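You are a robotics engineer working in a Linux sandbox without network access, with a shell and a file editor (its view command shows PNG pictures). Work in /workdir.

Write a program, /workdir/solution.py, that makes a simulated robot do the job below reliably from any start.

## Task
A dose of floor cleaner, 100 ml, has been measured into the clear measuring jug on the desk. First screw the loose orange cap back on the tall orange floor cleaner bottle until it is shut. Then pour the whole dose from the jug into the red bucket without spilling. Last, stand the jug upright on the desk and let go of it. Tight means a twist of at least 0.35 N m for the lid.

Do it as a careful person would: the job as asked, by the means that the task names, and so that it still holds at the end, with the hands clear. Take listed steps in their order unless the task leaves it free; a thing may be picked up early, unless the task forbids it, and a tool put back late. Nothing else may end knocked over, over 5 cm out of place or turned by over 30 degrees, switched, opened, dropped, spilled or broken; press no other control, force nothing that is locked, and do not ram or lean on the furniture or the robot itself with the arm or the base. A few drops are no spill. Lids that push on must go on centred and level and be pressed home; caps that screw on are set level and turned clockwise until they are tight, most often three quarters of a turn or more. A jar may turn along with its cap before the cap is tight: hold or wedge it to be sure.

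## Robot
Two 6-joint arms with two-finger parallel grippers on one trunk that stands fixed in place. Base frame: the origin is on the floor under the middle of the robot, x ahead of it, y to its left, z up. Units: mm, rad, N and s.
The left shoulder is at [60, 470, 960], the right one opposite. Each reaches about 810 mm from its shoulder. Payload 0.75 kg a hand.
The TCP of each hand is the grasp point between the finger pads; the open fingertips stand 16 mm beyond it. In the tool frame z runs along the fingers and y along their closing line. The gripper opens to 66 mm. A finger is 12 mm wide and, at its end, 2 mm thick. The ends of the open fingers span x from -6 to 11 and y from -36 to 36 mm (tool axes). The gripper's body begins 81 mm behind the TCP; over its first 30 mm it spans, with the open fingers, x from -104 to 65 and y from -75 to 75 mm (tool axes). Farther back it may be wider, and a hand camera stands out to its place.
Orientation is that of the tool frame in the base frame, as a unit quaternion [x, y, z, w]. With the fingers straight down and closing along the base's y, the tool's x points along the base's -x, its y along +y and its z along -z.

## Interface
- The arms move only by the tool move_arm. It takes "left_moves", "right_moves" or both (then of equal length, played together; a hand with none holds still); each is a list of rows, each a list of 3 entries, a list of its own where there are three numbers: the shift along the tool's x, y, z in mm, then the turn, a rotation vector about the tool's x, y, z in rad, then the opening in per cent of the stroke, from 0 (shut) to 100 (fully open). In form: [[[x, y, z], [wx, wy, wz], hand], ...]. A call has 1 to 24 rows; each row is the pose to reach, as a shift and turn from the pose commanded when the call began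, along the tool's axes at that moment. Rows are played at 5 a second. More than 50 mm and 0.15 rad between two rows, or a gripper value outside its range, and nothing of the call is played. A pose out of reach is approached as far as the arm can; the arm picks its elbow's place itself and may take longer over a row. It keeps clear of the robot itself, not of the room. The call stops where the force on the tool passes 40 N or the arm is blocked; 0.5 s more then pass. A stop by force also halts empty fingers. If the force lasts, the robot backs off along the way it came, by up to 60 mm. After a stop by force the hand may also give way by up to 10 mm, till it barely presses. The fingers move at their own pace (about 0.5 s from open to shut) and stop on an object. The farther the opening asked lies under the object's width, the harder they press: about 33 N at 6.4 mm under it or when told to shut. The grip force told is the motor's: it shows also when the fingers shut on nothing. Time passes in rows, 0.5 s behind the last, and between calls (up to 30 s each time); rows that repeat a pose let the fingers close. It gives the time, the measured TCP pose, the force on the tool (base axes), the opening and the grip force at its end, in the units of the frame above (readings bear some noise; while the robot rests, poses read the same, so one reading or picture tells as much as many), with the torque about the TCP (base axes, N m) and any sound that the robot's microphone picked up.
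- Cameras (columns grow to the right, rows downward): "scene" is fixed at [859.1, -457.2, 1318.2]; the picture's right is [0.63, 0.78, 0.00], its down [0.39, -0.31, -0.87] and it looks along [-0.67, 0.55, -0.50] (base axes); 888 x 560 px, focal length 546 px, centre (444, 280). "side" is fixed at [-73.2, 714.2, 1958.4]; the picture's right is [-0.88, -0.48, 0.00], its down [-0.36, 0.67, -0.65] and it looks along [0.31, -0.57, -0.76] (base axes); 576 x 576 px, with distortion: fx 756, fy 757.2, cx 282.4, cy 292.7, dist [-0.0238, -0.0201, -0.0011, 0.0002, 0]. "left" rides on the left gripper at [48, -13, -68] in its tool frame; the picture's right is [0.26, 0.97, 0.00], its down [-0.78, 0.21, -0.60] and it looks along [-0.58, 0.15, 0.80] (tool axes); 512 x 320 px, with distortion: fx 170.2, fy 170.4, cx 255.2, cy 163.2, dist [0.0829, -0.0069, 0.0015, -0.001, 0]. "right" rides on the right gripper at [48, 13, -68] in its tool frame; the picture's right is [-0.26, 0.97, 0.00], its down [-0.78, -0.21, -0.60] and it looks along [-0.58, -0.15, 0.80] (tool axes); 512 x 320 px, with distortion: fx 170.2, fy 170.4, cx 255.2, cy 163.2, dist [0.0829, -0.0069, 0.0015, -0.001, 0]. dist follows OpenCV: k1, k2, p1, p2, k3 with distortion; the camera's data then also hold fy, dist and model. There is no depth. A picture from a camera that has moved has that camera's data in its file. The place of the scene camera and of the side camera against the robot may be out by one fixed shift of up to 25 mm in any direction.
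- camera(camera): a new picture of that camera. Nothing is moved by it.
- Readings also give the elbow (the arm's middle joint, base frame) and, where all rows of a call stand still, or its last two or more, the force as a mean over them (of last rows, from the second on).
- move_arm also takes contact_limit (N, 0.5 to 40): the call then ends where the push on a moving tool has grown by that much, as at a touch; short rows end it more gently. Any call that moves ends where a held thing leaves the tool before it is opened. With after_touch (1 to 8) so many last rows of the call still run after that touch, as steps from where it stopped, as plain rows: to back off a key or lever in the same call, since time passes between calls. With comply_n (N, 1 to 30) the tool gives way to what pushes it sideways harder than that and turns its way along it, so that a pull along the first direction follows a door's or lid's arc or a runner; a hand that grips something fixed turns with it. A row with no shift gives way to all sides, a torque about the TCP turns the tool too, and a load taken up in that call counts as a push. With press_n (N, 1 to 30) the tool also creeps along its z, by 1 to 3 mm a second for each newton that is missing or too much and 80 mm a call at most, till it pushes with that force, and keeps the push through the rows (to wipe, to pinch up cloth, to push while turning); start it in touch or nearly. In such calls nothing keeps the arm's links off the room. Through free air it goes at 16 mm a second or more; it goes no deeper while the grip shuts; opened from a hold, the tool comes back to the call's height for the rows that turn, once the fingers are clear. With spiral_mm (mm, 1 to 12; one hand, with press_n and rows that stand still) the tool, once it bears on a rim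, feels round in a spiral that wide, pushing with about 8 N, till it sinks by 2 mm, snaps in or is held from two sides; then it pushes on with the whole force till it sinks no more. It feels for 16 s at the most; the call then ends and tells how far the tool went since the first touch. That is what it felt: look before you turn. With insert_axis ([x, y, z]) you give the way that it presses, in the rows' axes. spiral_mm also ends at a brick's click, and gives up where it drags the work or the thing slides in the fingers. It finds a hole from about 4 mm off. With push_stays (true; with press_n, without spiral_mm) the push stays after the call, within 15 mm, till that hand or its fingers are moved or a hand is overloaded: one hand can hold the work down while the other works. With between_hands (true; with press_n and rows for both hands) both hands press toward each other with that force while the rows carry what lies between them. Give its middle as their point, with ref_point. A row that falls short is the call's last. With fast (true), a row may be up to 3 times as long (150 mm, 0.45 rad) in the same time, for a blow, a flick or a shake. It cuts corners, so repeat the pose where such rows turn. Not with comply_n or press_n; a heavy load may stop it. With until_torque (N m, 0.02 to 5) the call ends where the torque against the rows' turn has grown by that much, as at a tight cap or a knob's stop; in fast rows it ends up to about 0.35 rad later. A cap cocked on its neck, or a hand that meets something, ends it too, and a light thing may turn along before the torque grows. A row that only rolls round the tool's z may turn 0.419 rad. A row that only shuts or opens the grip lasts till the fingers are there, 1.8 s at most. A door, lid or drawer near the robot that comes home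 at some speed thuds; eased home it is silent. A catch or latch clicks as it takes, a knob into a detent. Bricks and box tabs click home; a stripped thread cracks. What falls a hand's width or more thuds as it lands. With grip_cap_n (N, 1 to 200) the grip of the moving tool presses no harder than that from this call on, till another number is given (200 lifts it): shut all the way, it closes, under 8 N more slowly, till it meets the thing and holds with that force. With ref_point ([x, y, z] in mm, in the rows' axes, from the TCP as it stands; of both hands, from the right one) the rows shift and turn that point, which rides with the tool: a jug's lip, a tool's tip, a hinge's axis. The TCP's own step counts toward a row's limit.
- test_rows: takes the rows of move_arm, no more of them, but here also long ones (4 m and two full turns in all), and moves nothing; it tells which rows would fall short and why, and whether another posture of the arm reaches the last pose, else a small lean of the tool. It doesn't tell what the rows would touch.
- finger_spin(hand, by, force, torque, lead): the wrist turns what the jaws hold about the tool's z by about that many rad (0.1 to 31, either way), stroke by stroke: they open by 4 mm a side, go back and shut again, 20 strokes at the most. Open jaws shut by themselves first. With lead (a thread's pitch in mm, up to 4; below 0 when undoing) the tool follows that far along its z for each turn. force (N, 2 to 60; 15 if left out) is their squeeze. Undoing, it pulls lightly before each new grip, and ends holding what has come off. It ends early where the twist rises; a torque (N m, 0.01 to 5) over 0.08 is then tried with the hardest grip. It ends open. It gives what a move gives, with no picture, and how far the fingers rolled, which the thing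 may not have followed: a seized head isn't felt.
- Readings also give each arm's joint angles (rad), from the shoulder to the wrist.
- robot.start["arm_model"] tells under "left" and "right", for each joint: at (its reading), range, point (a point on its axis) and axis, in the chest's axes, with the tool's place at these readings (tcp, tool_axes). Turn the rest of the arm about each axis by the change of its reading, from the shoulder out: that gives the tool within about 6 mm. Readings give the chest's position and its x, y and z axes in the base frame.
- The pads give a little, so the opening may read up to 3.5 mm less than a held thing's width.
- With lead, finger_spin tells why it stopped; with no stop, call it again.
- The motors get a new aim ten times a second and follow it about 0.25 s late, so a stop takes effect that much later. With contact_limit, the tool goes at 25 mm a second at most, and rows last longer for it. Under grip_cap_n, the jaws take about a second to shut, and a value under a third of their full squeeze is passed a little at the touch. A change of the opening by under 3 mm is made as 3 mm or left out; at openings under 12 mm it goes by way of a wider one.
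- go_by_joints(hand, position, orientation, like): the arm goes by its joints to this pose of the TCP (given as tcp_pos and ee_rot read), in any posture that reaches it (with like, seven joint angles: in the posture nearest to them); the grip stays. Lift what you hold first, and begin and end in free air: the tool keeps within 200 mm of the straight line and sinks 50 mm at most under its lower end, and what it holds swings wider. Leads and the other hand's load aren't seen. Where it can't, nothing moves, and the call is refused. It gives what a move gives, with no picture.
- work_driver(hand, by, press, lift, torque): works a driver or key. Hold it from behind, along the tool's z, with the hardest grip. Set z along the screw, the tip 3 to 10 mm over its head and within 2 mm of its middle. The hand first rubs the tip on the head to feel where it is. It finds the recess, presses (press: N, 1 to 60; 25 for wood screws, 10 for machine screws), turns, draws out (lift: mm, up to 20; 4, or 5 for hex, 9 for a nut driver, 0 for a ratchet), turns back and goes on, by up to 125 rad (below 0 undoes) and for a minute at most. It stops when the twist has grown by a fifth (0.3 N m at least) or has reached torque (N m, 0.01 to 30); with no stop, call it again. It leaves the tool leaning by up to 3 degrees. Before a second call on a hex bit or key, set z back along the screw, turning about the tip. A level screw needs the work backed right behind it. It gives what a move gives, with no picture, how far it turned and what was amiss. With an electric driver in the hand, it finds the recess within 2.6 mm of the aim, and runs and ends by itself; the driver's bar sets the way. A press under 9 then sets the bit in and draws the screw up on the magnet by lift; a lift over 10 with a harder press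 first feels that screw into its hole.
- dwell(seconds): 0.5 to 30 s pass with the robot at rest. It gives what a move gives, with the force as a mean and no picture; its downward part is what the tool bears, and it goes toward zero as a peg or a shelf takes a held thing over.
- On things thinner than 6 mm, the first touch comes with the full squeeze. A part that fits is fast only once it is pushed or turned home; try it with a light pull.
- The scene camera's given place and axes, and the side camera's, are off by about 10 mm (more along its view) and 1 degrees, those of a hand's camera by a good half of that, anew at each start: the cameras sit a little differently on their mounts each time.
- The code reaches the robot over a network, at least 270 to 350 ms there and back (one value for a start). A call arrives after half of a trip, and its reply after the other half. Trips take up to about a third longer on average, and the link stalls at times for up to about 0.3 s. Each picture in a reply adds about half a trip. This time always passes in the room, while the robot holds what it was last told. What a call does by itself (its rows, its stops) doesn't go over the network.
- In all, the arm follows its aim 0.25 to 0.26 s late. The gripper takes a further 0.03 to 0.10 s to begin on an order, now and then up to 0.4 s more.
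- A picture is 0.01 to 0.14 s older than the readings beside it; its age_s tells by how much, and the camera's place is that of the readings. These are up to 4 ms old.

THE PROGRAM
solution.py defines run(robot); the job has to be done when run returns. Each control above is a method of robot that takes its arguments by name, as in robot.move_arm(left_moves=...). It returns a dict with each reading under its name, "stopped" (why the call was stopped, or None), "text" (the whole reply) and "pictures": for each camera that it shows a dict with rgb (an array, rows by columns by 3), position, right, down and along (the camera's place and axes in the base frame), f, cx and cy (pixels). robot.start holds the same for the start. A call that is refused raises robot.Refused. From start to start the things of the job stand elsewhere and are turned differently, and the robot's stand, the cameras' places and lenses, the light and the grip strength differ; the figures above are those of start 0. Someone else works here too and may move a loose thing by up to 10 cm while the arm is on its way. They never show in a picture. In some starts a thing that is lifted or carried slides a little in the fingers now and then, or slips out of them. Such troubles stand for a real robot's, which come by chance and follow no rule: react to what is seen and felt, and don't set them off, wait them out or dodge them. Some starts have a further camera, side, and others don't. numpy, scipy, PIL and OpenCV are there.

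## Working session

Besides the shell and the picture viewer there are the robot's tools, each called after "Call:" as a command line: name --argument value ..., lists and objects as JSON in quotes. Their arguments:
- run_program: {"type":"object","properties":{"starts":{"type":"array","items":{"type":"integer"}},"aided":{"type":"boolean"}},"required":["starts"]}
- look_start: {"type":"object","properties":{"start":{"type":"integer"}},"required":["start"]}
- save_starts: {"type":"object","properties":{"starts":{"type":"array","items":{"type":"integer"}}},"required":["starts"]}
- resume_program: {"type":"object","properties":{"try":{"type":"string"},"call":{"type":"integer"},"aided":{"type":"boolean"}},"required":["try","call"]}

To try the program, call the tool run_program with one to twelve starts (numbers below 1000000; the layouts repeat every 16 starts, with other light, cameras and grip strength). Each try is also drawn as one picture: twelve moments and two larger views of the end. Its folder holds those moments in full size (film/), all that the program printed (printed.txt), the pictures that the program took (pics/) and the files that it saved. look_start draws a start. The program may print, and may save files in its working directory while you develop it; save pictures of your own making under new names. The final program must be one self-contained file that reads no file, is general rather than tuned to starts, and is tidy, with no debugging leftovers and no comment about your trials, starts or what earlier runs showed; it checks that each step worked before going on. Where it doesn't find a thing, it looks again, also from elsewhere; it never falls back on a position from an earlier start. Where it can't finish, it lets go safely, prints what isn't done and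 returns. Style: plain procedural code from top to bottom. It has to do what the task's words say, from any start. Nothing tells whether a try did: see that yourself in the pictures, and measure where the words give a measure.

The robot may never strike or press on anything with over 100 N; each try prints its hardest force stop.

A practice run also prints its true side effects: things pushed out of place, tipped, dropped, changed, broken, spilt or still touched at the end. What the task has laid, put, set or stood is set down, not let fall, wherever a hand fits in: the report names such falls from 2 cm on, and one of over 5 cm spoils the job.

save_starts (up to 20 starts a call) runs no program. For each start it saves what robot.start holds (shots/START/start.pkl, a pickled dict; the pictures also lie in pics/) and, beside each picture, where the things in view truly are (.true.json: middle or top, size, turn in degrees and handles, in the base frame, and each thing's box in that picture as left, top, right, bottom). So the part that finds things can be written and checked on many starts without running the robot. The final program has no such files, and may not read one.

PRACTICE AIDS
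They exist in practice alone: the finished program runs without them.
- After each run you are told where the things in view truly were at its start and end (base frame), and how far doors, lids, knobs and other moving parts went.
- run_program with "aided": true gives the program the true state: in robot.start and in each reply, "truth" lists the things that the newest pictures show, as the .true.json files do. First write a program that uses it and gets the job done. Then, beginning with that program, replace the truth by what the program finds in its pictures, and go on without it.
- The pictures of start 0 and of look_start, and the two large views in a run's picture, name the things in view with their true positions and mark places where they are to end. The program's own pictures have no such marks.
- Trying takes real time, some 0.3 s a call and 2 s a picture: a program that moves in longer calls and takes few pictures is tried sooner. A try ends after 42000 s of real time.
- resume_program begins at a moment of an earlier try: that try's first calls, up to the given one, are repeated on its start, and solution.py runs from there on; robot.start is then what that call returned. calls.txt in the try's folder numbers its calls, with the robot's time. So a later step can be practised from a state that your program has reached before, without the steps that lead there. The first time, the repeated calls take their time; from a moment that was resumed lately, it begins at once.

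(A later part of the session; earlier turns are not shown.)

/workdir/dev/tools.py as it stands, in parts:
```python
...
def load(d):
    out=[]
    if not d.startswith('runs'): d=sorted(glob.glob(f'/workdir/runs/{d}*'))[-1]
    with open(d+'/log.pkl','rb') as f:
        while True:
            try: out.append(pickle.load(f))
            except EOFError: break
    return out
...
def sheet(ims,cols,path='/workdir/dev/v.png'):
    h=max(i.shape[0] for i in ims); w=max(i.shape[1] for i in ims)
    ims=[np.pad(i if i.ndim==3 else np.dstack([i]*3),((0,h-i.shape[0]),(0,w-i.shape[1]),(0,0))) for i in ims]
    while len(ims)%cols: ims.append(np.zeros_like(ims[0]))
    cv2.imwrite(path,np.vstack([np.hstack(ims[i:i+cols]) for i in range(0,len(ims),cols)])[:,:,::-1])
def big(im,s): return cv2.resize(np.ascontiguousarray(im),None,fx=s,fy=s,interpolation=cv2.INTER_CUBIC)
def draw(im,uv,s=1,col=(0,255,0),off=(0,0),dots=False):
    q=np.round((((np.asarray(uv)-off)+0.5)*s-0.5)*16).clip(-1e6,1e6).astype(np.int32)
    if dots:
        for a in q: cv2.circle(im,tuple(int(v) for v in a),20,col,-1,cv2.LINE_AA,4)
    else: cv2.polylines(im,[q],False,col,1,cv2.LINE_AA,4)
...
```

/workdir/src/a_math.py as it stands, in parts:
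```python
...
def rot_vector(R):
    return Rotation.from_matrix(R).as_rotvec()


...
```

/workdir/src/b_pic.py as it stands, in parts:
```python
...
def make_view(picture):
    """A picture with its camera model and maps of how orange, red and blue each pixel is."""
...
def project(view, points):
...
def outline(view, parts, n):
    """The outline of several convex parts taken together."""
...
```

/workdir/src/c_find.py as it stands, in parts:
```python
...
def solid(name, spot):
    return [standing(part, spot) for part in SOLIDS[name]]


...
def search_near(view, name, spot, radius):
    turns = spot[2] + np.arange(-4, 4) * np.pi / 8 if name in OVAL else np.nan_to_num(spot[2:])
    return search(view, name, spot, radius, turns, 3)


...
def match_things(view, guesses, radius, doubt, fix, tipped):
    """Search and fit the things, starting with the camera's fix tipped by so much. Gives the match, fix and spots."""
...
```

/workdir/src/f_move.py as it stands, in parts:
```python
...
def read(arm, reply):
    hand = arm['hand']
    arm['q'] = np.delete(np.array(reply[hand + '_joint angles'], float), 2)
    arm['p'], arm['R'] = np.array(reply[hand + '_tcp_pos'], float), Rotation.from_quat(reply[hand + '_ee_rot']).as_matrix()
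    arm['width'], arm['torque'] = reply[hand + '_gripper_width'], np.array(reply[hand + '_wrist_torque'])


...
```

View /workdir/dev/v.png

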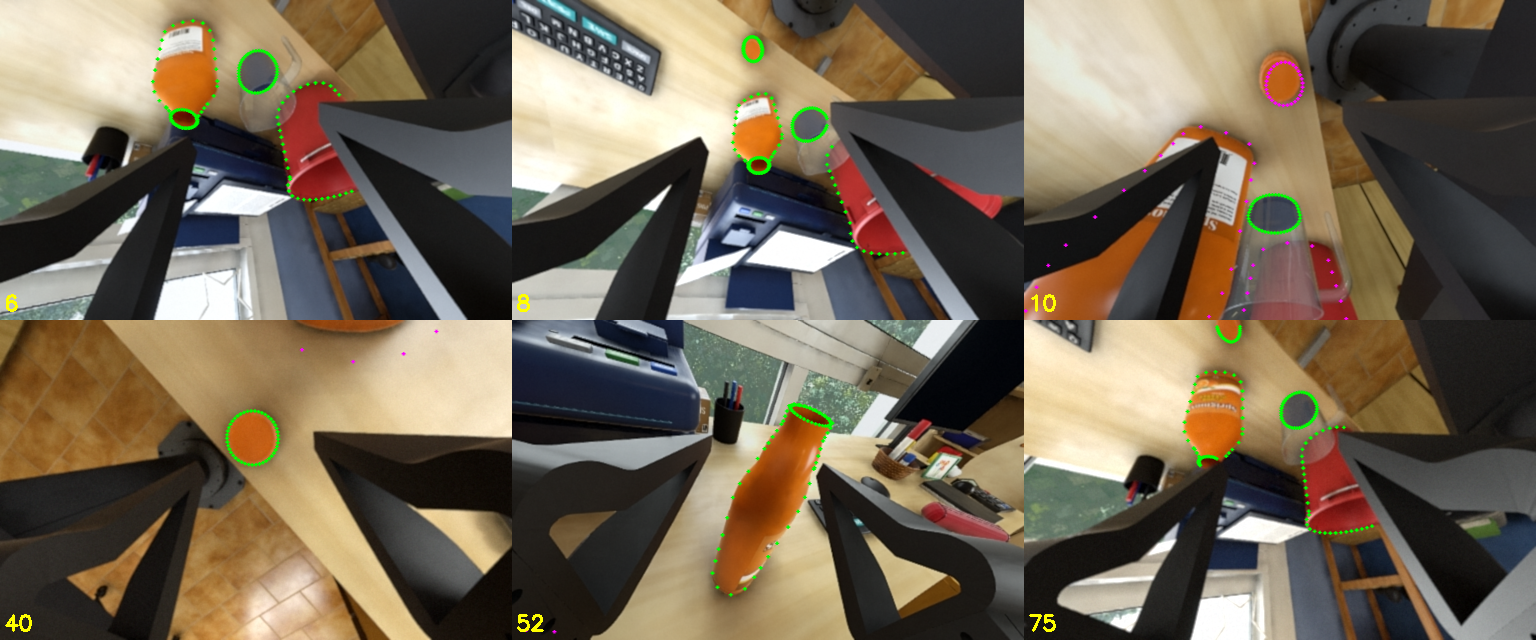

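```bash
cd /workdir && cat > /tmp/r.py <<'E'
exec(open('/workdir/dev/env.py').read())
n,v,G,rad,doubt,fix,T=[c for c in pickle.load(open('/tmp/c3.pkl','rb')) if c[0]==10][0]
print({k:search_near(v,k,G[k],rad) for k in G})
_fit=fit
def fit(*a):
    r=_fit(*a); print('  ',a[4],r[0],{k:round(float(x),2) for k,x in r[2].items()}); return r
match_things(v,G,rad,doubt,fix,np.zeros(3)); print(match_things(v,dict(cap=G['cap']),rad,doubt,fix,np.zeros(3)),T['cap'])
L=load('runs/019_start4')
for i in range(44,56):
    nm,kw,o=L[i]
    if nm=='camera': c=o['pictures'][kw['camera']]; print(i,c['position'],c['along'],c.get('age_s'),[(t['name'],t['centre']) for t in o['truth'] if 'bottle' in t['name']])
    else: print(i,o['t'],o['left_tcp_pos'],o['left_joint angles'],o['left_force'],o['left_elbow'])
E
python3 /tmp/r.py | sed 's/np.float..//g' | cut -c1-300; python3 dev/rep.py runs/019_start4 0 250 | grep -E "left"
```

```text
{'bucket': ((0.13773704), array([377.43, 223.09,   0.34])), 'bottle': ((0.15818563), array([ 421.67, -122.66,    2.55])), 'jug': ((0.4930249), array([382.35,  20.26,   0.13])), 'cap': ((0.93144053), array([ 322.75, -191.78,   -0.48]))}
   [0. 0. 0.] [13.46  0.   -0.  ] {'jug': 0.79, 'cap': 0.0}
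   [0. 0. 0.] [15.67  0.   -0.  ] {'jug': 0.76}
   [0. 0. 0.] [-7.57  0.    0.  ] {'cap': 1.0}
((0.9681785997521484), array([-7.57,  0.  ,  0.  ]), {'cap': array([ 324.6 , -194.72,   -0.51])}) [ 320.   -180.     -1.57]
44 78.5 [241.1, 441.0, 1173.7] [0.162, -0.513, 0.0, 1.662, -0.005, 1.967, 0.161] [1.3, 0.1, 0.6] [-34.1, 485.0, 1251.0]
45 80.3 [241.1, 441.0, 1173.7] [0.162, -0.513, 0.0, 1.662, -0.005, 1.967, 0.161] [0.6, 0.8, 0.5] [-34.1, 485.0, 1251.0]
46 82.3 [241.1, 441.0, 1173.7] [0.162, -0.513, 0.0, 1.662, -0.005, 1.967, 0.161] [1.1, 0.4, 0.3] [-34.1, 485.0, 1251.0]
47 84.1 [241.1, 441.0, 1173.7] [0.162, -0.513, 0.0, 1.662, -0.005, 1.967, 0.161] [1.4, -0.3, 0.6] [-34.1, 485.0, 1251.0]
48 89.8 [241.0, 441.0, 1173.8] [0.162, -0.513, 0.0, 1.662, -0.005, 1.967, 0.161] [0.6, -0.2, 0.1] [-34.1, 485.0, 1251.0]
49 93.1 [241.0, 441.0, 1173.8] [0.162, -0.513, 0.0, 1.662, -0.005, 1.967, 0.161] [0.5, -0.8, -0.2] [-34.1, 485.0, 1251.0]
50 98.9 [505.7, 255.4, 1174.9] [0.838, 0.138, 0.0, 1.567, -1.438, 1.243, -0.396] [-9.2, 8.8, -4.0] [127.1, 395.1, 1249.1]
51 103.4 [411.2, -75.6, 941.4] [1.189, 0.738, 0.0, 1.508, -2.192, 0.859, -0.695] [-4.5, 8.2, 5.3] [152.0, 242.1, 1142.0]
52 [361.9 -32.1 993. ] [ 0.58 -0.51 -0.63] 0.041 [('cleaner bottle', [481.0, -97.0, 854.0])]
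53 106.2 [411.7, -75.4, 940.9] [1.189, 0.74, 0.0, 1.508, -2.194, 0.859, -0.695] [-3.8, 5.4, 5.4] [152.1, 242.1, 1140.9]
54 107.8 [351.4, -37.8, 931.2] [1.286, 0.625, 0.0, 1.782, -2.183, 1.0, -0.613] [6.7, -16.2, -9.5] [123.0, 255.1, 1169.0]
55 113.5 [426.0, 386.6, 1142.0] [0.695, -0.094, 0.0, 1.724, -1.021, 1.52, -0.197] [0.7, -0.3, -7.8] [83.9, 450.0, 1264.1]
52 left fix [ 2.13 -0.03  0.04] bottle[-41. -26.] | missing ['bucket', 'jug']
118 left fix [ 5.3  -0.04  0.03] bottle[-41. -20.] | missing ['bucket', 'jug']
183 left fix [ 4.59 -0.04  0.04] bottle[-41. -21.] | missing ['bucket', 'jug']
227 left fix [ 3.79 -0.05  0.04] bottle[-37. -25.] | missing ['bucket', 'jug']
```

```bash
cd /workdir && cat > /tmp/r.py <<'E'
exec(open('/workdir/dev/env.py').read())
L=load('runs/019_start4'); o=L[52][2]; c=o['pictures']['left']; v=make_view(c); im=big(c['rgb'],2)
for t in o['truth']:
    if t.get('centre'):
        uv=project(v,np.array([t['centre']],float)); draw(im,uv,2,(0,255,255),dots=True)
        if 'keyboard' not in t['name']: print(t['name'],t['centre'],uv.round(0),t.get('box'))
n,w,G,rad,doubt,fix,T=[c for c in pickle.load(open('/tmp/c4.pkl','rb')) if c[0]==52][0]
print(G, w['p']-v['p'], rot_vector(w['R']@v['R'].T))
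draw(im,project(v,outline(v,solid('bottle',T['bottle']),50)[0]),2,(255,0,255),dots=True)
draw(im,project(w,outline(w,solid('bottle',T['bottle']),50)[0]),2,(0,255,0),dots=True)
sheet([im],1)
E
python3 /tmp/r.py | sed 's/np.float..//g' | cut -c1-300
```

```text
cleaner bottle [481.0, -97.0, 854.0] [[223. 176.]] None
measuring jug [395.0, 90.0, 802.0] [[-200.  538.]] None
bucket [450.0, 290.0, 862.0] [[-325.  309.]] None
lid [250.0, -434.0, 1160.0] [[827.  20.]] None
printer scan key [657.0, -12.0, 922.0] [[100.  39.]] None
printer copy key [657.0, 24.0, 922.0] [[48. 28.]] None
printer power key [657.0, 60.0, 922.0] [[-19.  14.]] None
ink hatch [746.0, 15.0, 936.0] [[65. -2.]] None
printer output flap [636.0, 185.0, 814.0] [[-207.  143.]] None
{'bucket': array([457.52, 292.68,   0.35]), 'bottle': array([ 469.37, -107.58,    2.23]), 'jug': array([406.82,  86.47,  -0.03])} [-9.64  5.03  3.93] [-0.01  0.    0.  ]
```

View /workdir/dev/v.png

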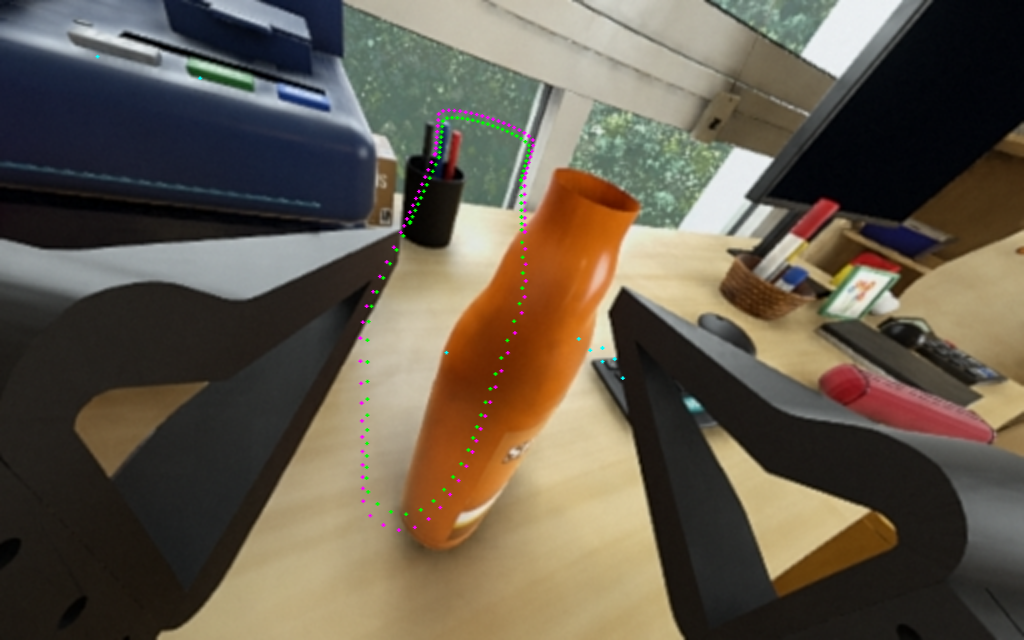

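```bash
cd /workdir && ls && wc -l src/* && cat dev/build.sh && cat src/a_math.py src/b_pic.py
```

```text
dev
pics
runs
shots
solution.py
src
start0
   70 src/a_math.py
   91 src/b_pic.py
  172 src/c_find.py
   90 src/d_kin.py
  229 src/e_plan.py
  142 src/f_move.py
  144 src/g_look.py
  261 src/h_job.py
 1199 total
#!/bin/sh
cd /workdir && cat $(for f in src/*.py; do echo $f; done) "$@" > solution.py && python3 -m py_compile solution.py && rm -rf __pycache__
"""Screw the cap on the cleaner bottle, pour the jug into the bucket and stand the jug back on the desk.

Lengths are in mm and angles in rad. A pose is a pair (position, rotation matrix) in the base frame.
"""
from itertools import product

import cv2
import numpy as np
from scipy.spatial.distance import cdist
from scipy.spatial.transform import Rotation

UP = np.array([0.0, 0.0, 1.0])


# ---------------------------------------------------------------- small geometry

def unit(v):
    return np.asarray(v, float) / np.maximum(np.linalg.norm(v, axis=-1, keepdims=True), 1e-9)


def wrap(angle):
    return (angle + np.pi) % (2 * np.pi) - np.pi


def heading(v):
    return np.arctan2(v[..., 1], v[..., 0])


def toward(angle):
    return np.array([np.cos(angle), np.sin(angle), 0.0])


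def at_height(p, z):
    return np.array([p[0], p[1], z], float)


def rot(vector):
    return Rotation.from_rotvec(vector).as_matrix()


def rot_vector(R):
    return Rotation.from_matrix(R).as_rotvec()


def rot_y(angle):
    return rot(np.multiply.outer(angle, [0.0, 1.0, 0.0]))


def rot_z(angle):
    return rot(np.multiply.outer(angle, UP))


def ring(a, z, b=None, power=2.0, n=72):
    """Points of a level circle, or of a rounded oval with half axes a and b."""
    t = np.arange(n) * 2 * np.pi / n
    r = (np.abs(np.cos(t)) ** power + np.abs(np.sin(t)) ** power) ** (-1 / power)
    return np.column_stack([a * r * np.cos(t), (b or a) * r * np.sin(t), np.full(n, float(z))])


def solve(residual, x, prior, sigma, steps=3):
    """Robust Gauss-Newton fit with a Gaussian prior; residuals are in units of their noise."""
    x, sigma = np.array(x, float), np.asarray(sigma, float)
    for _ in range(steps):
        r = residual(x)
        J = np.column_stack([(residual(x + 1e-3 * d) - r) * 1e3 for d in np.diag(sigma)])
        w = 1 / (1 + (r / 2) ** 2)
        x = x - sigma * np.linalg.solve(J.T @ (J * w[:, None]) + np.eye(len(x)), J.T @ (w * r) + (x - prior) / sigma)
    return x


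# ---------------------------------------------------------------- pictures

def make_view(picture):
    """A picture with its camera model and maps of how orange, red and blue each pixel is."""
    u, _, vt = np.linalg.svd(np.column_stack([picture['right'], picture['down'], picture['along']]))
    image = picture['rgb'].astype(np.float32)
    r, g, b = cv2.split(cv2.GaussianBlur(image, (0, 0), 0.7) + 6)
    warm, yellow, cold = (r - g) / (r + g), (g - b) / (g + b), (b - r) / (b + r)
    orange = np.clip(np.minimum((warm - 0.12) / 0.15, (yellow - 0.18) / 0.25), 0, 1)
    return dict(image=image, p=np.array(picture['position'], float), R=u @ vt,
                focal=np.array([picture['f'], picture.get('fy', picture['f'])]),
                centre=np.array([picture['cx'], picture['cy']]), dist=np.array(picture.get('dist', np.zeros(5)), float),
                orange=orange, labelled=cv2.morphologyEx(orange, cv2.MORPH_CLOSE, np.ones((7, 7))),
                red=np.clip(np.minimum((warm - 0.2) / 0.2, (0.28 - yellow) / 0.15), 0, 1),
                blue=np.interp(cold, [-0.25, -0.05, 0.15], [0, 0.4, 1]).astype(np.float32),
                warm=np.clip((warm - 0.06) / 0.2, 0, 1), redness=1.4 * (image[..., 0] - image[..., 1]),
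                dark=1 - np.sqrt(image.max(2) / 255),
                haze=np.log(b + 20) - 0.6 * np.log(r + 20), clear=np.pad(np.ones_like(r)[3:-3, 3:-3], 3))


def project(view, points):
    X = (points - view['p']) @ view['R']
    depth = np.maximum(X[..., 2], 0.35 * np.hypot(X[..., 0], X[..., 1]) + 1e-6)
    x, y = X[..., 0] / depth, X[..., 1] / depth
    k1, k2, p1, p2, k3 = view['dist']
    q = np.minimum(x * x + y * y, 4)
    s = 1 + q * (k1 + q * (k2 + q * k3))
    return view['centre'] + view['focal'] * np.stack([x * s + 2 * p1 * x * y + p2 * (q + 2 * x * x),
                                                      y * s + 2 * p2 * x * y + p1 * (q + 2 * y * y)], -1)


def sample(image, uv):
    flat = uv.reshape(-1, 2).astype(np.float32)
    block = np.resize(flat, (len(flat) // 1000 + 1, 1000, 2))
    values = cv2.remap(image, block, None, cv2.INTER_LINEAR, borderMode=cv2.BORDER_REPLICATE)
    return values.reshape((-1,) + image.shape[2:])[:len(flat)].reshape(uv.shape[:-1] + image.shape[2:])


def hidden_by(view, parts, border=3):
    """The view with whatever lies behind these convex parts marked as not clear."""
    clear = view['clear'].copy()
    for part in parts:
        cv2.fillConvexPoly(clear, cv2.convexHull(np.round(project(view, part)).astype(np.int32)), 0.0)
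    return dict(view, clear=cv2.erode(clear, np.ones((2 * border + 1,) * 2)))


def normals(uv, ahead):
    along = unit(ahead - uv)
    return np.stack([along[..., 1], -along[..., 0]], -1)


def hull(view, points, n):
    """n evenly spread points on the convex outline of a solid, and their outward normals in the picture."""
    uv = project(view, points)
    k = cv2.convexHull(uv.astype(np.float32), returnPoints=False, clockwise=False)[:, 0]
    k = np.r_[k, k[0]]
    length = np.r_[0, np.cumsum(np.linalg.norm(np.diff(uv[k], axis=0), axis=1) + 1e-9)]
    s = (np.arange(n) + 0.5) / n * length[-1]
    i = np.searchsorted(length, s) - 1
    share = ((s - length[i]) / (length[i + 1] - length[i]))[:, None]
    return points[k[i]] * (1 - share) + points[k[i + 1]] * share, normals(uv[k[i]], uv[k[i + 1]])


def outline(view, parts, n):
    """The outline of several convex parts taken together."""
    hulls = [hull(view, part, n) for part in parts]
    points, normal = np.vstack([h[0] for h in hulls]), np.vstack([h[1] for h in hulls])
    uv = project(view, points)
    depth = ((uv * normal).sum(1) - uv @ normal.T).reshape(len(uv), len(parts), n).min(2)
    outer = depth.max(1) < 0.3
    return points[outer], normal[outer]


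def find_edges(view, uv, normal, span, colour=None):
    """The clearest step along each normal, and its weight. With a colour, only steps out of that colour count."""
    t = np.arange(-span - 1.5, span + 1.51, 0.25)
    line = uv[:, None] + normal[:, None] * t[:, None]
    profile = np.atleast_3d(sample(view['redness' if colour == 'warm' else 'image'], line))
    step = np.linalg.norm(profile[:, 2:-10] - profile[:, 10:-2], axis=2)
    if colour:
        inner, outer = (np.maximum(sample(view[colour], line), sample(view[colour], line + d * normal[:, None]))
                        for d in (-2, 2))
        step *= np.clip(3 * (inner[:, :-12] - outer[:, 12:]), 0, 1)
    t = t[6:-6]
    k, top = step.argmax(1), step.max(1)
    w = np.maximum(step - 0.7 * top[:, None], 0) * (np.abs(t - t[k][:, None]) < 2) + 1e-9
    edge = uv + normal * ((w * t).sum(1) / w.sum(1))[:, None]
    clear = (sample(view['clear'], uv) > 0.9) & (sample(view['clear'], edge) > 0.9)
    return edge, np.clip((top - 6) / 20, 0, 1) * (k > 0) * (k < len(t) - 1) * clear
```

```bash
cd /workdir && cat src/c_find.py
```

```text
# ---------------------------------------------------------------- finding the things

DESK = 730.0
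MOUTH, NECK_TOP, CAP_SEAT = 236.0, 248.0, 231.0
CAP_HEIGHT, JUG_HEIGHT, BUCKET_HEIGHT = 24.0, 145.0, 265.0
BOTTLE_RINGS = [ring(a, MOUTH - depth, b, power) for depth, a, b, power in (
    (236, 43.5, 25.2, 2.6), (228, 48.9, 30.2, 2.6), (84, 49.2, 30.5, 2.6), (71, 47.9, 28.8, 2.6), (56, 42.2, 25.2, 2.5),
    (37, 30.1, 21.8, 2.3), (24, 22.7, 18.5, 2.1), (12, 16.5, 16.5, 2), (0, 16.5, 16.5, 2))]
HANDLE = np.array([[-r, 0, z] for r, z in ((67, 135), (73, 135), (79, 134), (85, 132), (90, 129), (94, 123), (96, 115),
                                           (97, 104), (97, 92), (97, 80), (97, 68), (97, 56), (97, 45))])
SPOUT = np.array([[r, 0, JUG_HEIGHT] for r in (62, 65, 68)])
JUG_WALL = np.vstack([ring(47, 0), ring(58, JUG_HEIGHT)])
HEADINGS = np.radians(np.arange(0, 360, 2))
SOLIDS = dict(
    bucket=[np.vstack([ring(97, 0), ring(119, 252)]), np.vstack([ring(129.5, 252), ring(129.5, 262)])],
    bottle=[np.vstack(BOTTLE_RINGS[a:b]) for a, b in ((0, 6), (5, 8), (7, 9))],
    cap=[np.vstack([ring(19, 0), ring(19, 22), ring(17.5, CAP_HEIGHT)])],
    jug=[np.vstack([ring(46.2, 2), ring(48.4, 17.5)])])
SOLIDS['shut'] = [*SOLIDS['bottle'][:2], SOLIDS['cap'][0] + CAP_SEAT * UP]
OVAL, LOW = ('bottle', 'shut'), ('cap', 'jug')
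COLOUR = dict(bucket='red', bottle='labelled', cap='orange', jug='blue', shut='labelled')
EDGE_COLOUR = dict(COLOUR, cap='warm')


def standing(points, spot):
    """Points of a thing's model when it stands on the desk at spot = (x, y, turn)."""
    c, s = np.cos(spot[2]), np.sin(spot[2])
    return points @ np.array([[c, s, 0], [-s, c, 0], [0, 0, 1]]) + [spot[0], spot[1], DESK]


def solid(name, spot):
    return [standing(part, spot) for part in SOLIDS[name]]


def search(view, name, near, radius, turns, step):
    """The spot within radius of near where the thing's colour best fills its outline and ends there."""
    shifts = np.arange(-radius, radius + 1, step)
    grid = np.stack(np.meshgrid(shifts, shifts, [0.0]), -1).reshape(-1, 1, 3)
    best = 0.0, None
    for turn in turns:
        points, normal = outline(view, solid(name, (*near[:2], turn)), 30)
        inset = normal * np.maximum(1.8, 5 * view['focal'][0] / np.linalg.norm(points - view['p'], axis=1))[:, None]
        uv = project(view, points + grid)
        clear = sample(view['clear'], uv)
        colour = view[COLOUR[name]]
        inner = (sample(colour, uv - inset) + sample(colour, uv - 2.2 * inset)) / 2
        score = (clear * (inner - sample(colour, uv + inset))).sum(1) / np.maximum(clear.sum(1), 0.6 * len(points))
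        score -= 0.06 * abs(turn - np.nan_to_num(near[2], nan=turn))
        if score.max() > best[0]:
            best = score.max(), np.r_[near[:2] + grid[score.argmax(), 0, :2], turn]
    return best


def search_desk(view, name):
    """Search all of the desk that the arms can work on."""
    turns = np.arange(4) * np.pi / 4 if name in OVAL else [0.0]
    tiles = [np.array([x, y, np.nan]) for x in range(260, 561, 100) for y in range(-400, 401, 100)]
    score, spot = max((search(view, name, tile, 50, turns, 7) for tile in tiles), key=lambda found: found[0])
    return search_near(view, name, spot, 12) if score > 0 else (score, spot)


def search_near(view, name, spot, radius):
    turns = spot[2] + np.arange(-4, 4) * np.pi / 8 if name in OVAL else np.nan_to_num(spot[2:])
    return search(view, name, spot, radius, turns, 3)


def levelled(view, fix):
    """The view with its camera raised by fix[0] and tipped about x and y by fix[1:]."""
    return dict(view, p=view['p'] + fix[0] * UP, R=rot([fix[1], fix[2], 0]) @ view['R'])


def edge_model(view, name, spot):
    """Model points of a thing's edges in this view, with their normals and the colour that ends there."""
    points, normal = outline(view, solid(name, spot), 50 if name in OVAL else 90)
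    edges = [((points - [spot[0], spot[1], DESK]) @ rot_z(spot[2]), normal, EDGE_COLOUR[name])]
    above = view['p'][2] - DESK - MOUTH
    if name == 'bottle' and above > 30:
        mouth = ring(15.4 if above < 160 else 16.5, MOUTH)  # from close by, the inner edge of the rim is the clearer one
        uv = project(view, standing(mouth, spot))
        edges.append((mouth, normals(uv, np.roll(uv, -1, 0)), None))
    return edges


def fit(view, spots, fix, doubt, tipped=0.0):
    """Fit the things' spots, and the camera's true height and tilt, to the edges in the picture.

    Gives the camera's fix, the spots and, for each thing, the share of its visible edges that matched."""
    names = list(spots)
    prior = np.concatenate([fix] + [spots[name] for name in names])
    x = np.r_[fix + tipped, prior[3:]]
    for span in (10, 7, 5, 3, 2, 2):
        seen, found = levelled(view, x[:3]), []
        for k, name in enumerate(names, 1):
            for points, normal, colour in edge_model(seen, name, x[3 * k:3 * k + 3]):
                uv = project(seen, standing(points, x[3 * k:3 * k + 3]))
                found.append((k, points, normal, *find_edges(view, uv, normal, span, colour), sample(view['clear'], uv)))

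        def misses(x):
            camera = levelled(view, x[:3])
            return np.concatenate([((project(camera, standing(points, x[3 * k:3 * k + 3])) - edge) * normal).sum(1)
                                   for k, points, normal, edge, _, _ in found])

        weight = np.concatenate([f[4] for f in found])
        x = solve(lambda x: misses(x) * weight / (0.2 * span), x, prior, np.r_[doubt, [40, 40, 0.4] * len(names)])
    owner, clear = np.concatenate([np.full(len(f[1]), f[0]) for f in found]), np.concatenate([f[5] for f in found])
    matched = (np.abs(misses(x)) < 1.0) & (weight > 0)
    share = {name: matched[owner == k].sum() / max(clear[owner == k].sum(), 0.4 * np.sum(owner == k))
             for k, name in enumerate(names, 1)}
    return x[:3], {name: x[3 * k:3 * k + 3] for k, name in enumerate(names, 1)}, share


def handle_votes(view, spots):
    """Votes for and against each heading of the jug, by the faint ridge of haze that its handle and spout make."""
    spot, votes = spots['jug'], 0.0
    nearer = [name for name in spots if name not in LOW and np.linalg.norm(spots[name][:2] - view['p'][:2])
              < np.linalg.norm(spot[:2] - view['p'][:2]) + 30]
    clear = hidden_by(view, [part for name in nearer for part in solid(name, spots[name])], 1)['clear']
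    clear *= 0.35 + 0.65 * hidden_by(view, [standing(JUG_WALL, spot)], 0)['clear']
    for middle in (HANDLE[:6], HANDLE[6:], SPOUT):
        points = np.array([standing(middle, (*spot[:2], turn)) for turn in HEADINGS])
        uv, scale = project(view, points), view['focal'][0] / ((points - view['p']) @ view['R'][:, 2]).clip(20)
        along = np.gradient(uv, axis=1)
        across = normals(uv, uv + along) * scale[..., None]
        slack = np.array([0.0] if middle is SPOUT else [-4.0, 0.0, 4.0])
        places = uv + np.multiply.outer(np.add.outer([0, 16, -16], slack), across)
        haze = sample(view['haze'], places)
        left, right = haze[0] - haze[1:]
        on_liquid = sample(view['blue'], places[1:]).min(0) > 0.7
        ridge = np.where(on_liquid, np.minimum(np.abs(left), np.abs(right)) * (left * right > 0), np.minimum(left, right))
        weight = np.minimum(np.linalg.norm(along, axis=2) / (4 * scale), 1) * sample(clear, places[0]) * sample(view['clear'], places).min(0)
        votes = votes + (((np.clip(ridge / 0.06, 0, 1) - 0.3) * weight).sum(2) - np.abs(slack)[:, None] / 16).max(0)
    return votes


def jug_heading(votes):
    """The heading of the jug's spout that has the most votes, and its lead over the other headings."""
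    apart = wrap(HEADINGS - HEADINGS[votes.argmax()])
    weight = np.maximum(votes - votes.max() + 0.25 * np.ptp(votes), 0) * (np.abs(apart) < 0.25) + 1e-9 * (apart == 0)
    return wrap(HEADINGS[votes.argmax()] + apart @ weight / weight.sum()), votes.max() - votes[np.abs(apart) > 0.4].max()


def match_things(view, guesses, radius, doubt, fix, tipped):
    """Search and fit the things, starting with the camera's fix tipped by so much. Gives the match, fix and spots."""
    spots, rest = {}, levelled(view, fix + tipped)
    for name in sorted(guesses, key=lambda name: name in LOW):
        seen, guess = rest if name in LOW else levelled(view, fix + tipped), guesses[name]
        score, spot = search_desk(seen, name) if guess is None else search_near(seen, name, guess, radius)
        if score > (0.25 if name == 'jug' and guess is not None else 0.38):
            spots[name] = spot
            rest = rest if name in LOW else hidden_by(rest, solid(name, spot), 1)
    while spots:
        tall = set(spots) - set(LOW)
        if tipped.any() and not tall:
            break
        better, fitted, share = fit(view, spots, fix, doubt if tall else (doubt[0], 0.001, 0.001), tipped)
        worst = min(share, key=share.get)
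        if share[worst] > 0.4:
            return sum(share.values()) - 0.02 * np.sum(((better - fix) / doubt) ** 2), better, fitted
        del spots[worst]
    return 0.0, fix, {}


def find_things(view, guesses, radius, doubt, fix=np.zeros(3)):
    """Find the things named in guesses, each near its guess, or anywhere on the desk if it has none.

    Gives the camera's fix and the spots of those found."""
    tips = [(0, 0, 0)]
    if set(guesses) - set(LOW) and doubt[1] > 0.02:
        tips += [(0, 0.05, 0), (0, -0.05, 0), (0, 0, 0.05), (0, 0, -0.05)]
    return max((match_things(view, guesses, radius, doubt, fix, np.array(tip)) for tip in tips), key=lambda match: match[0])[1:]
```

```bash
cd /workdir && cat src/d_kin.py src/e_plan.py
```

```text
# ---------------------------------------------------------------- the arms' geometry

SIDE = {'right': 1, 'left': -1}
UPPER_ARM, FOREARM, HAND, CRANK = 305.9, 300.0, 199.7, 0.196
LOWEST = np.array([-3.054, -1.815, CRANK, -3.054, 0.15, -3.054])
HIGHEST = np.array([3.054, 1.221, 3.106, 3.054, 2.199, 3.054])


def shoulder(hand):
    return np.array([60.0, -470.0 * SIDE[hand], 960.0])


def links(hand, q):
    """Elbow, wrist and tool axes for one or many sets of six joint angles."""
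    q0, q1, q2, q3, q4, q5 = (q * [SIDE[hand], 1, 1, SIDE[hand], 1, SIDE[hand]]).T
    elbow = shoulder(hand) + UPPER_ARM * (rot_z(q0) @ rot_y(q1 + CRANK))[..., 2]
    forearm = rot_z(q0) @ rot_y(q1 + q2)
    return elbow, elbow + FOREARM * forearm[..., 2], forearm @ rot_z(q3) @ rot_y(q4) @ rot_z(q5)


def forward(hand, q):
    _, wrist, R = links(hand, q)
    return wrist + HAND * R[..., 2], R


def inverse(hand, poses):
    """Joint angles for a row of poses, with the elbow up and the wrist bent down. Too far gives an overstretched elbow."""
    p, R = np.array([pose[0] for pose in poses], float), np.array([pose[1] for pose in poses])
    d = p - HAND * R[..., 2] - shoulder(hand)
    cosine = ((d ** 2).sum(1) - UPPER_ARM ** 2 - FOREARM ** 2) / (2 * UPPER_ARM * FOREARM)
    bend = np.where(cosine < 1, np.arccos(np.clip(cosine, -1, 1)), 1 - cosine)
    q0 = heading(d)
    q1 = np.arctan2(np.hypot(d[:, 0], d[:, 1]), d[:, 2]) - CRANK
    q1 -= np.arctan2(FOREARM * np.sin(bend), UPPER_ARM + FOREARM * np.cos(bend))
    M = (rot_z(q0) @ rot_y(q1 + bend + CRANK)).transpose(0, 2, 1) @ R
    q3, q4, q5 = heading(M[:, :, 2]), np.arccos(np.clip(M[:, 2, 2], -1, 1)), heading(M[:, 2] * [-1, 1, 1])
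    return np.column_stack([SIDE[hand] * q0, q1, bend + CRANK, SIDE[hand] * q3, q4, SIDE[hand] * q5])


def hand_down(yaw, lean=0.0):
    """Tool axes with the fingers down and leaning toward the heading yaw; the camera is on the other side."""
    return rot_z(yaw) @ rot_y(np.pi - lean)


def line(poses, step=20.0, turn=0.1):
    """Poses at short steps along straight lines through the given ones."""
    out = [poses[0]]
    for (p0, R0), (p1, R1) in zip(poses, poses[1:]):
        w = rot_vector(R0.T @ R1)
        n = int(np.ceil(max(np.linalg.norm(p1 - p0) / step, np.linalg.norm(w) / turn, 1)))
        shares = np.arange(1, n + 1)[:, None] / n
        out += zip(p0 + (p1 - p0) * shares, R0 @ rot(w * shares))
    return out


def joint_line(postures, turn=0.1):
    """Joint angles at short steps along straight lines through the given ones."""
    out = [postures[0]]
    for a, b in zip(postures, postures[1:]):
        n = int(np.linalg.norm((b - a) * [1.6, 1.6, 1.4, 1, 1, 1]) / turn) + 1
        out += list(np.linspace(a, b, n + 1)[1:])
    return np.array(out)


def hand_balls(width):
    """Balls (x, y, z, radius in tool axes) that cover the gripper; the first FINGER_BALLS are its fingers."""
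    h = width / 2
    fingers = [(4, h + 2, 8, 6), (3, h + 6, -10, 13), (12, h + 12, -32, 15), (-8, h + 12, -32, 15)]
    body = [(14, h + 15, -57, 18), (-14, h + 15, -57, 18), (0, 57, -90, 23), (0, 22, -92, 26), (52, 10, -80, 18)]
    pairs = [(x, s * y, z, r) for x, y, z, r in fingers + body for s in (-1, 1)]
    return np.array(pairs + [(-88, 0, -118, 31), (-48, 0, -125, 23), (0, 0, -125, 38), (0, 0, -165, 36)], float)


FINGER_BALLS = 8


def place_balls(hand, path, balls):
    """Centres (pose, ball, xyz) and radii of the tool's balls and of the forearm along a joint path."""
    elbow, wrist, R = links(hand, np.atleast_2d(path))
    on_tool = wrist[:, None] + (balls[:, :3] + HAND * UP) @ R.transpose(0, 2, 1)
    on_forearm = wrist[:, None] + (elbow - wrist)[:, None] * np.linspace(0, 1, 8)[:, None]
    return np.concatenate([on_tool, on_forearm], 1), np.r_[balls[:, 3], np.full(8, 38.0)]


def joint_room(path):
    """How far a joint path keeps from the joints' ends; negative if it passes one or jumps."""
    ends = np.minimum(path - LOWEST, HIGHEST - path) - [0, 0, 0.08, 0, 0, 0]
    return min(ends.min(), 0.8 - np.abs(np.diff(path, axis=0)).max(initial=0))


# ---------------------------------------------------------------- planning

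PLATFORM_FRONT, PLATFORM_TOP, BACKGROUND_TOP = 180.0, 833.0, 960.0
POSTS = dict(bucket=[(0, (0, 205, 225, BUCKET_HEIGHT), (99, 118, 142, 138))],
             bottle=[(0, (165, 212, 255), (31, 21, 20)), (-19, (165, 200), (31, 12)), (19, (165, 200), (31, 12))],
             jug=[(0, (0, JUG_HEIGHT), (49, 61)), (58, (0, JUG_HEIGHT), (0, 14)), (-70, (135,), (12,)), (-90, (133,), (12,))],
             cap=[(0, (CAP_HEIGHT,), (20,))])
POSTS['shut'] = POSTS['bottle']
OPEN, JUG_OPENING, STROKE, TWIST = 66.0, 50.0, 2.6, 0.55
# Each stage of the pour: the jug's tilt and heading in degrees, and how far its lip is short of and above the bucket's middle.
POUR = ((35, 65, 115, 68), (55, 85, 60, 82), (70, 100, 35, 60), (90, 105, 20, 34), (106, 105, 20, 34))
CAP_GRIP, NECK_GRIP, SHOULDER_GRIP = 21.0, 236.0, 203.0
STEPS_BACK = ((0, 0), (0, -25), (-30, -20), (-60, 0), (-50, 50))
JUG_BALLS = np.array([[*p, 12.0] for r, z in ((37, 12), (43, 72), (49, 133)) for p in ring(r, z, n=10)]
                     + [[60, 0, 135, 12], [-90, 0, 45, 14]])


def corner_gap(beside, above):
    return np.where((beside > 0) & (above > 0), np.hypot(beside, above), np.maximum(beside, above))


def gaps(points, things):
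    """The distance of the points from each obstacle. Whatever stands behind the things counts as a wall."""
    x, z = points[..., 0], points[..., 2] - DESK
    back = max((spot[0] + (150 if name == 'bucket' else 110) for name, spot in things.items()), default=500.0)
    found = dict(desk=z, platform=corner_gap(x - PLATFORM_FRONT, z + DESK - PLATFORM_TOP),
                 background=corner_gap(back - x, z + DESK - BACKGROUND_TOP))
    for name, spot in things.items():
        for along, heights, radii in POSTS[name]:
            beside = np.linalg.norm(points[..., :2] - spot[:2] - along * toward(np.nan_to_num(spot[2]))[:2], axis=-1)
            gap = corner_gap(beside - np.interp(z, heights, radii), z - heights[-1])
            found[name] = np.minimum(gap, found.get(name, np.inf))
    return found


def clearance(hand, path, balls, things, other=None, fingers_at=(), skip=(), leaving=False):
    """The least gap along a joint path, to the things and to the balls of the other arm.

    The fingers may touch what is named in fingers_at. A path that is leaving a tight place is only asked not to come
    closer than it starts. Joints near their ends count as a small gap."""
    centres, radii = place_balls(hand, path, balls)
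    least = 400 * joint_room(np.atleast_2d(path))
    for name, gap in gaps(centres, things).items():
        gap = (gap - radii)[:, FINGER_BALLS * (name in fingers_at):]
        if name not in skip:
            least = min(least, gap.min() + leaving * max(0, 15 - gap[0].min()))
    if other is not None:
        apart = cdist(centres.reshape(-1, 3), other[0].reshape(-1, 3)).reshape(-1, len(radii), len(other[0]), len(other[1]))
        least = min(least, (apart.min((0, 2)) - radii[:, None] - other[1]).min())
    return least


def find_route(hand, start, goal, balls, things, other):
    """A joint path from start to goal, with the shoulder raised on the way as far as needed, and its clearance."""
    enough = min(37, clearance(hand, start, balls, things, other, leaving=True), clearance(hand, goal, balls, things, other)) - 2
    best = -np.inf, None
    for first, last in ((0, 0), (0, 0.25), (0.25, 0), (0.25, 0.25), (0, 0.5), (0.5, 0), (0.5, 0.5), (0.8, 0.8)):
        path = joint_line([start, start - [0, first, 0, 0, 0, 0], goal - [0, last, 0, 0, 0, 0], goal])
        best = max(best, (clearance(hand, path, balls, things, other, leaving=True), path), key=lambda route: route[0])
        if best[0] >= enough:
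            break
    return best


def straight(hand, *poses):
    """The joint path along straight lines through the poses."""
    return inverse(hand, line(poses, 30, 0.15))


def backed(pose, distance):
    return pose[0] - distance * pose[1][:, 2], pose[1]


def best_of(options):
    """Among (clearance, cost, plan), the one with the most room for its cost. A clearance counts up to 30 mm."""
    return max(options, key=lambda option: min(option[0], 30) - option[1] - 100 * (option[0] < 5), default=(-np.inf, 0, None))


def plan_pinch(things, name, height, shifts=((0, 0, 0),)):
    """How the right hand takes a thing from above at this height and carries it along the shifts."""
    p, options = at_height(things[name], DESK + height), []
    outward = heading(p - shoulder('right'))
    for lean, turn in product((0.0, 0.2, -0.2, 0.4, -0.4), np.arange(-11, 12) * np.pi / 12):
        R = hand_down(outward + turn, lean)
        path = straight('right', backed((p, R), 70), *((p + shift, R) for shift in shifts))
        gap = clearance('right', path, hand_balls(OPEN), things, fingers_at=(name, 'desk'))
        options.append((gap, 40 * abs(lean) + abs(turn), R))
    return best_of(options)


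def twist_path(spot, middle):
    """The right arm's joint path for a clockwise stroke on the cap, with its last joint passing through middle."""
    q = straight('right', (at_height(spot, DESK + CAP_SEAT + CAP_GRIP), hand_down(0)))[0]
    return np.array([np.r_[q[:5], middle + roll] for roll in np.linspace(-STROKE / 2, STROKE / 2, 9)])


def hold_pose(spot, hold):
    return at_height(spot, DESK + SHOULDER_GRIP), hand_down(hold['azimuth'], np.pi / 2 - hold['dip']) @ rot_z(hold['roll'])


def plan_hold(things, name='bottle'):
    """How the left hand holds the bottle by its shoulder while the right hand turns the cap."""
    spot, options = things[name], []
    over = at_height(spot, DESK + NECK_TOP + CAP_GRIP + 18)
    if joint_room(straight('right', (over, hand_down(heading(over - shoulder('right')))))) < 0.03:
        return best_of([])
    strokes = {middle: twist_path(spot, middle) for middle in (-1.57, -0.8, 0.0, 0.8, 1.57)}
    for azimuth, dip, roll in product(np.radians(np.arange(-100, 41, 10)), (0.0, 0.07, 0.14), (0.0, np.pi)):
        hold = dict(azimuth=azimuth, dip=dip, roll=roll)
        path = straight('left', backed(hold_pose(spot, hold), 70), hold_pose(spot, hold))
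        gap = clearance('left', path, hand_balls(OPEN), things, fingers_at=(name,))
        askew = abs(wrap(2 * (azimuth - spot[2]))) / 2
        for middle in strokes if gap > 0 else ():
            between = clearance('right', strokes[middle], hand_balls(48)[FINGER_BALLS:], things,
                                place_balls('left', path[-1], hand_balls(48)), skip=(name,))
            cost = 10 * dip + 8 * askew ** 2 + abs(middle)
            options.append((min(gap, between), cost, dict(hold, middle=middle)))
    return best_of(options)


def plan_bottle_shift(things):
    """The shortest shift of the bottle that leaves room to pick up the cap and to screw it on with both hands."""
    options = []
    for length in (0, 22, 44, 66, 88):
        for angle in np.arange(12 if length else 1) * np.pi / 6:
            shift = length * toward(angle)
            moved = dict(things, bottle=things['bottle'] + shift)
            body = np.vstack([standing(BOTTLE_RINGS[k][::4], moved['bottle']) for k in (1, 3)])
            around = gaps(body, things)
            if length and (min(around[name].min() for name in ('cap', 'jug', 'bucket', 'background')) < 12
                           or moved['bottle'][0] < min(things['bottle'][0], things['cap'][0] + 30)):
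                continue
            gap, cost, _ = plan_hold(moved)
            options.append((min(gap, plan_pinch(moved, 'cap', CAP_GRIP)[0]), cost / 2 + length / 5, shift))
        if best_of(options)[0] > 11:
            break
    return best_of(options)


def jug_grips():
    """Ways to hold the jug: by the top of its handle, or else by its wall. Each is the hand's pose in the jug's frame,
    with the heading there of the side to pour over, which is opposite the hand."""
    grips = [dict(p=np.array([-77.0, 0, 120]), R=hand_down(0.0, lean), pours=0.0, lip=72.0, width=18.0, cost=20 * abs(lean - 0.3))
             for lean in (0.3, 0.15, 0.45)]
    for pours, side, lean in product(np.radians([40, -40, 65, -65, 90, -90, 115, -115, 138, -138]), (1, -1), (0, 0.22, -0.22)):
        R = rot_z(pours) @ rot_y(-0.085) @ hand_down(side * np.pi / 2, lean)
        grips.append(dict(p=at_height(-58 * toward(pours), 128), R=R, pours=pours, lip=60.0, width=2.0,
                          cost=20 + 2 * abs(pours) + 20 * abs(lean)))
    return grips


def with_jug(grip):
    """Balls that cover the hand and the jug in it."""
    return np.vstack([hand_balls(grip['width']), np.column_stack([(JUG_BALLS[:, :3] - grip['p']) @ grip['R'], JUG_BALLS[:, 3]])])


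def jug_poses(grip, stations):
    """Hand poses that take the jug through stations (x, y, z of its foot, heading of its pouring side, tilt)."""
    stations = np.array(stations, float)
    way = np.vstack([stations[:1]] + [np.linspace(a, b, int(np.linalg.norm((b - a) * [1, 1, 1, 250, 300]) / 30) + 2)[1:]
                                      for a, b in zip(stations, stations[1:])])
    R = rot_z(way[:, 3]) @ rot_y(way[:, 4]) @ rot_z(-grip['pours'])
    return list(zip(way[:, :3] + R @ grip['p'], R @ grip['R']))


def stands_at(spot, grip, height=0.0):
    return [spot[0], spot[1], DESK + height, wrap(spot[2] + grip['pours']), 0.0]


def pour_stations(bucket, grip, outward, swing):
    """The jug tips sideways to the arm's outward heading, and its lip comes in low over the bucket's rim."""
    stations = []
    for tilt, aside, short, above in POUR:
        tilt, azimuth = np.radians(tilt), outward + swing * np.radians(aside)
        lip = at_height(bucket, DESK + BUCKET_HEIGHT + above + 8 * abs(grip['pours'])) - short * toward(azimuth) - 25 * toward(outward)
        stations.append([*(lip - rot_z(azimuth) @ rot_y(tilt) @ [grip['lip'], 0, JUG_HEIGHT]), azimuth, tilt])
    return stations


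def take_pose(spot, grip):
    return jug_poses(grip, [stands_at(spot, grip)])[0]


def plan_pour(things, grip):
    """The stations from the jug's spot to the bucket, and those of the pour."""
    rest = {name: spot for name, spot in things.items() if name != 'jug'}
    lifted, balls, options = np.array(stands_at(things['jug'], grip, 25)), with_jug(grip), []
    outward = heading(at_height(things['bucket'], 0) - shoulder('left'))
    for swing, laps in product((1.0, 1.15, -1.0), (-1, 0, 1)):
        pour = pour_stations(things['bucket'], grip, outward + 2 * np.pi * laps, swing)
        turn, pour_poses = pour[0][3] - lifted[3], jug_poses(grip, pour)
        for back, rise, share in product(STEPS_BACK, (150, 210, 270), (0.0, 0.7)) if abs(turn) < 4 else ():
            carry = [lifted, lifted + [*back, 85, 0, 0], lifted + [*back, rise, share * turn, 0.3 * share], pour[0]]
            path = inverse('left', jug_poses(grip, carry) + pour_poses)
            if joint_room(path) > 0.03:
                cost = abs(turn) + np.hypot(*back) / 25 + share + 30 * max(0, 0.25 - joint_room(path))
                options.append((clearance('left', path, balls, rest, leaving=True), cost, (carry, pour)))
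    return best_of(options)


def plan_jug(things):
    """The grip on the jug that the left hand can take and pour with."""
    options = []
    for grip in jug_grips():
        path = straight('left', backed(take_pose(things['jug'], grip), 110), take_pose(things['jug'], grip))
        gap = clearance('left', path, hand_balls(JUG_OPENING), things, fingers_at=('jug',))
        options.append((gap, grip['cost'], grip))
    while options:
        gap, _, grip = best = best_of(options)
        if gap > 4 and plan_pour(things, grip)[0] > 4:
            return grip
        options = [option for option in options if option is not best]
    raise Failed('there is no room to take the jug and pour')


def plan_jug_shift(things):
    """A shift that takes the jug away from the bottle and the cap but no nearer to the desk's edge, or None."""
    rest, options = {name: spot for name, spot in things.items() if name != 'jug'}, []
    for shift in np.array(list(product((0, 20, 40), range(-120, 121, 20), (0,))), float):
        way = np.vstack([standing(JUG_BALLS[:, :3], things['jug'] + share * shift) for share in (0.5, 0.75, 1)])
        if min(gap.min() for name, gap in gaps(way, rest).items() if name != 'desk') > 30:
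            options.append((min(np.linalg.norm((things['jug'] + shift - things[name])[:2]) for name in ('bottle', 'cap')), shift))
    for _, shift in sorted(options, key=lambda option: -option[0])[:8]:
        try:
            plan_jug(dict(things, jug=things['jug'] + shift))
        except Failed:
            continue
        return shift if shift.any() else None
    return None
```

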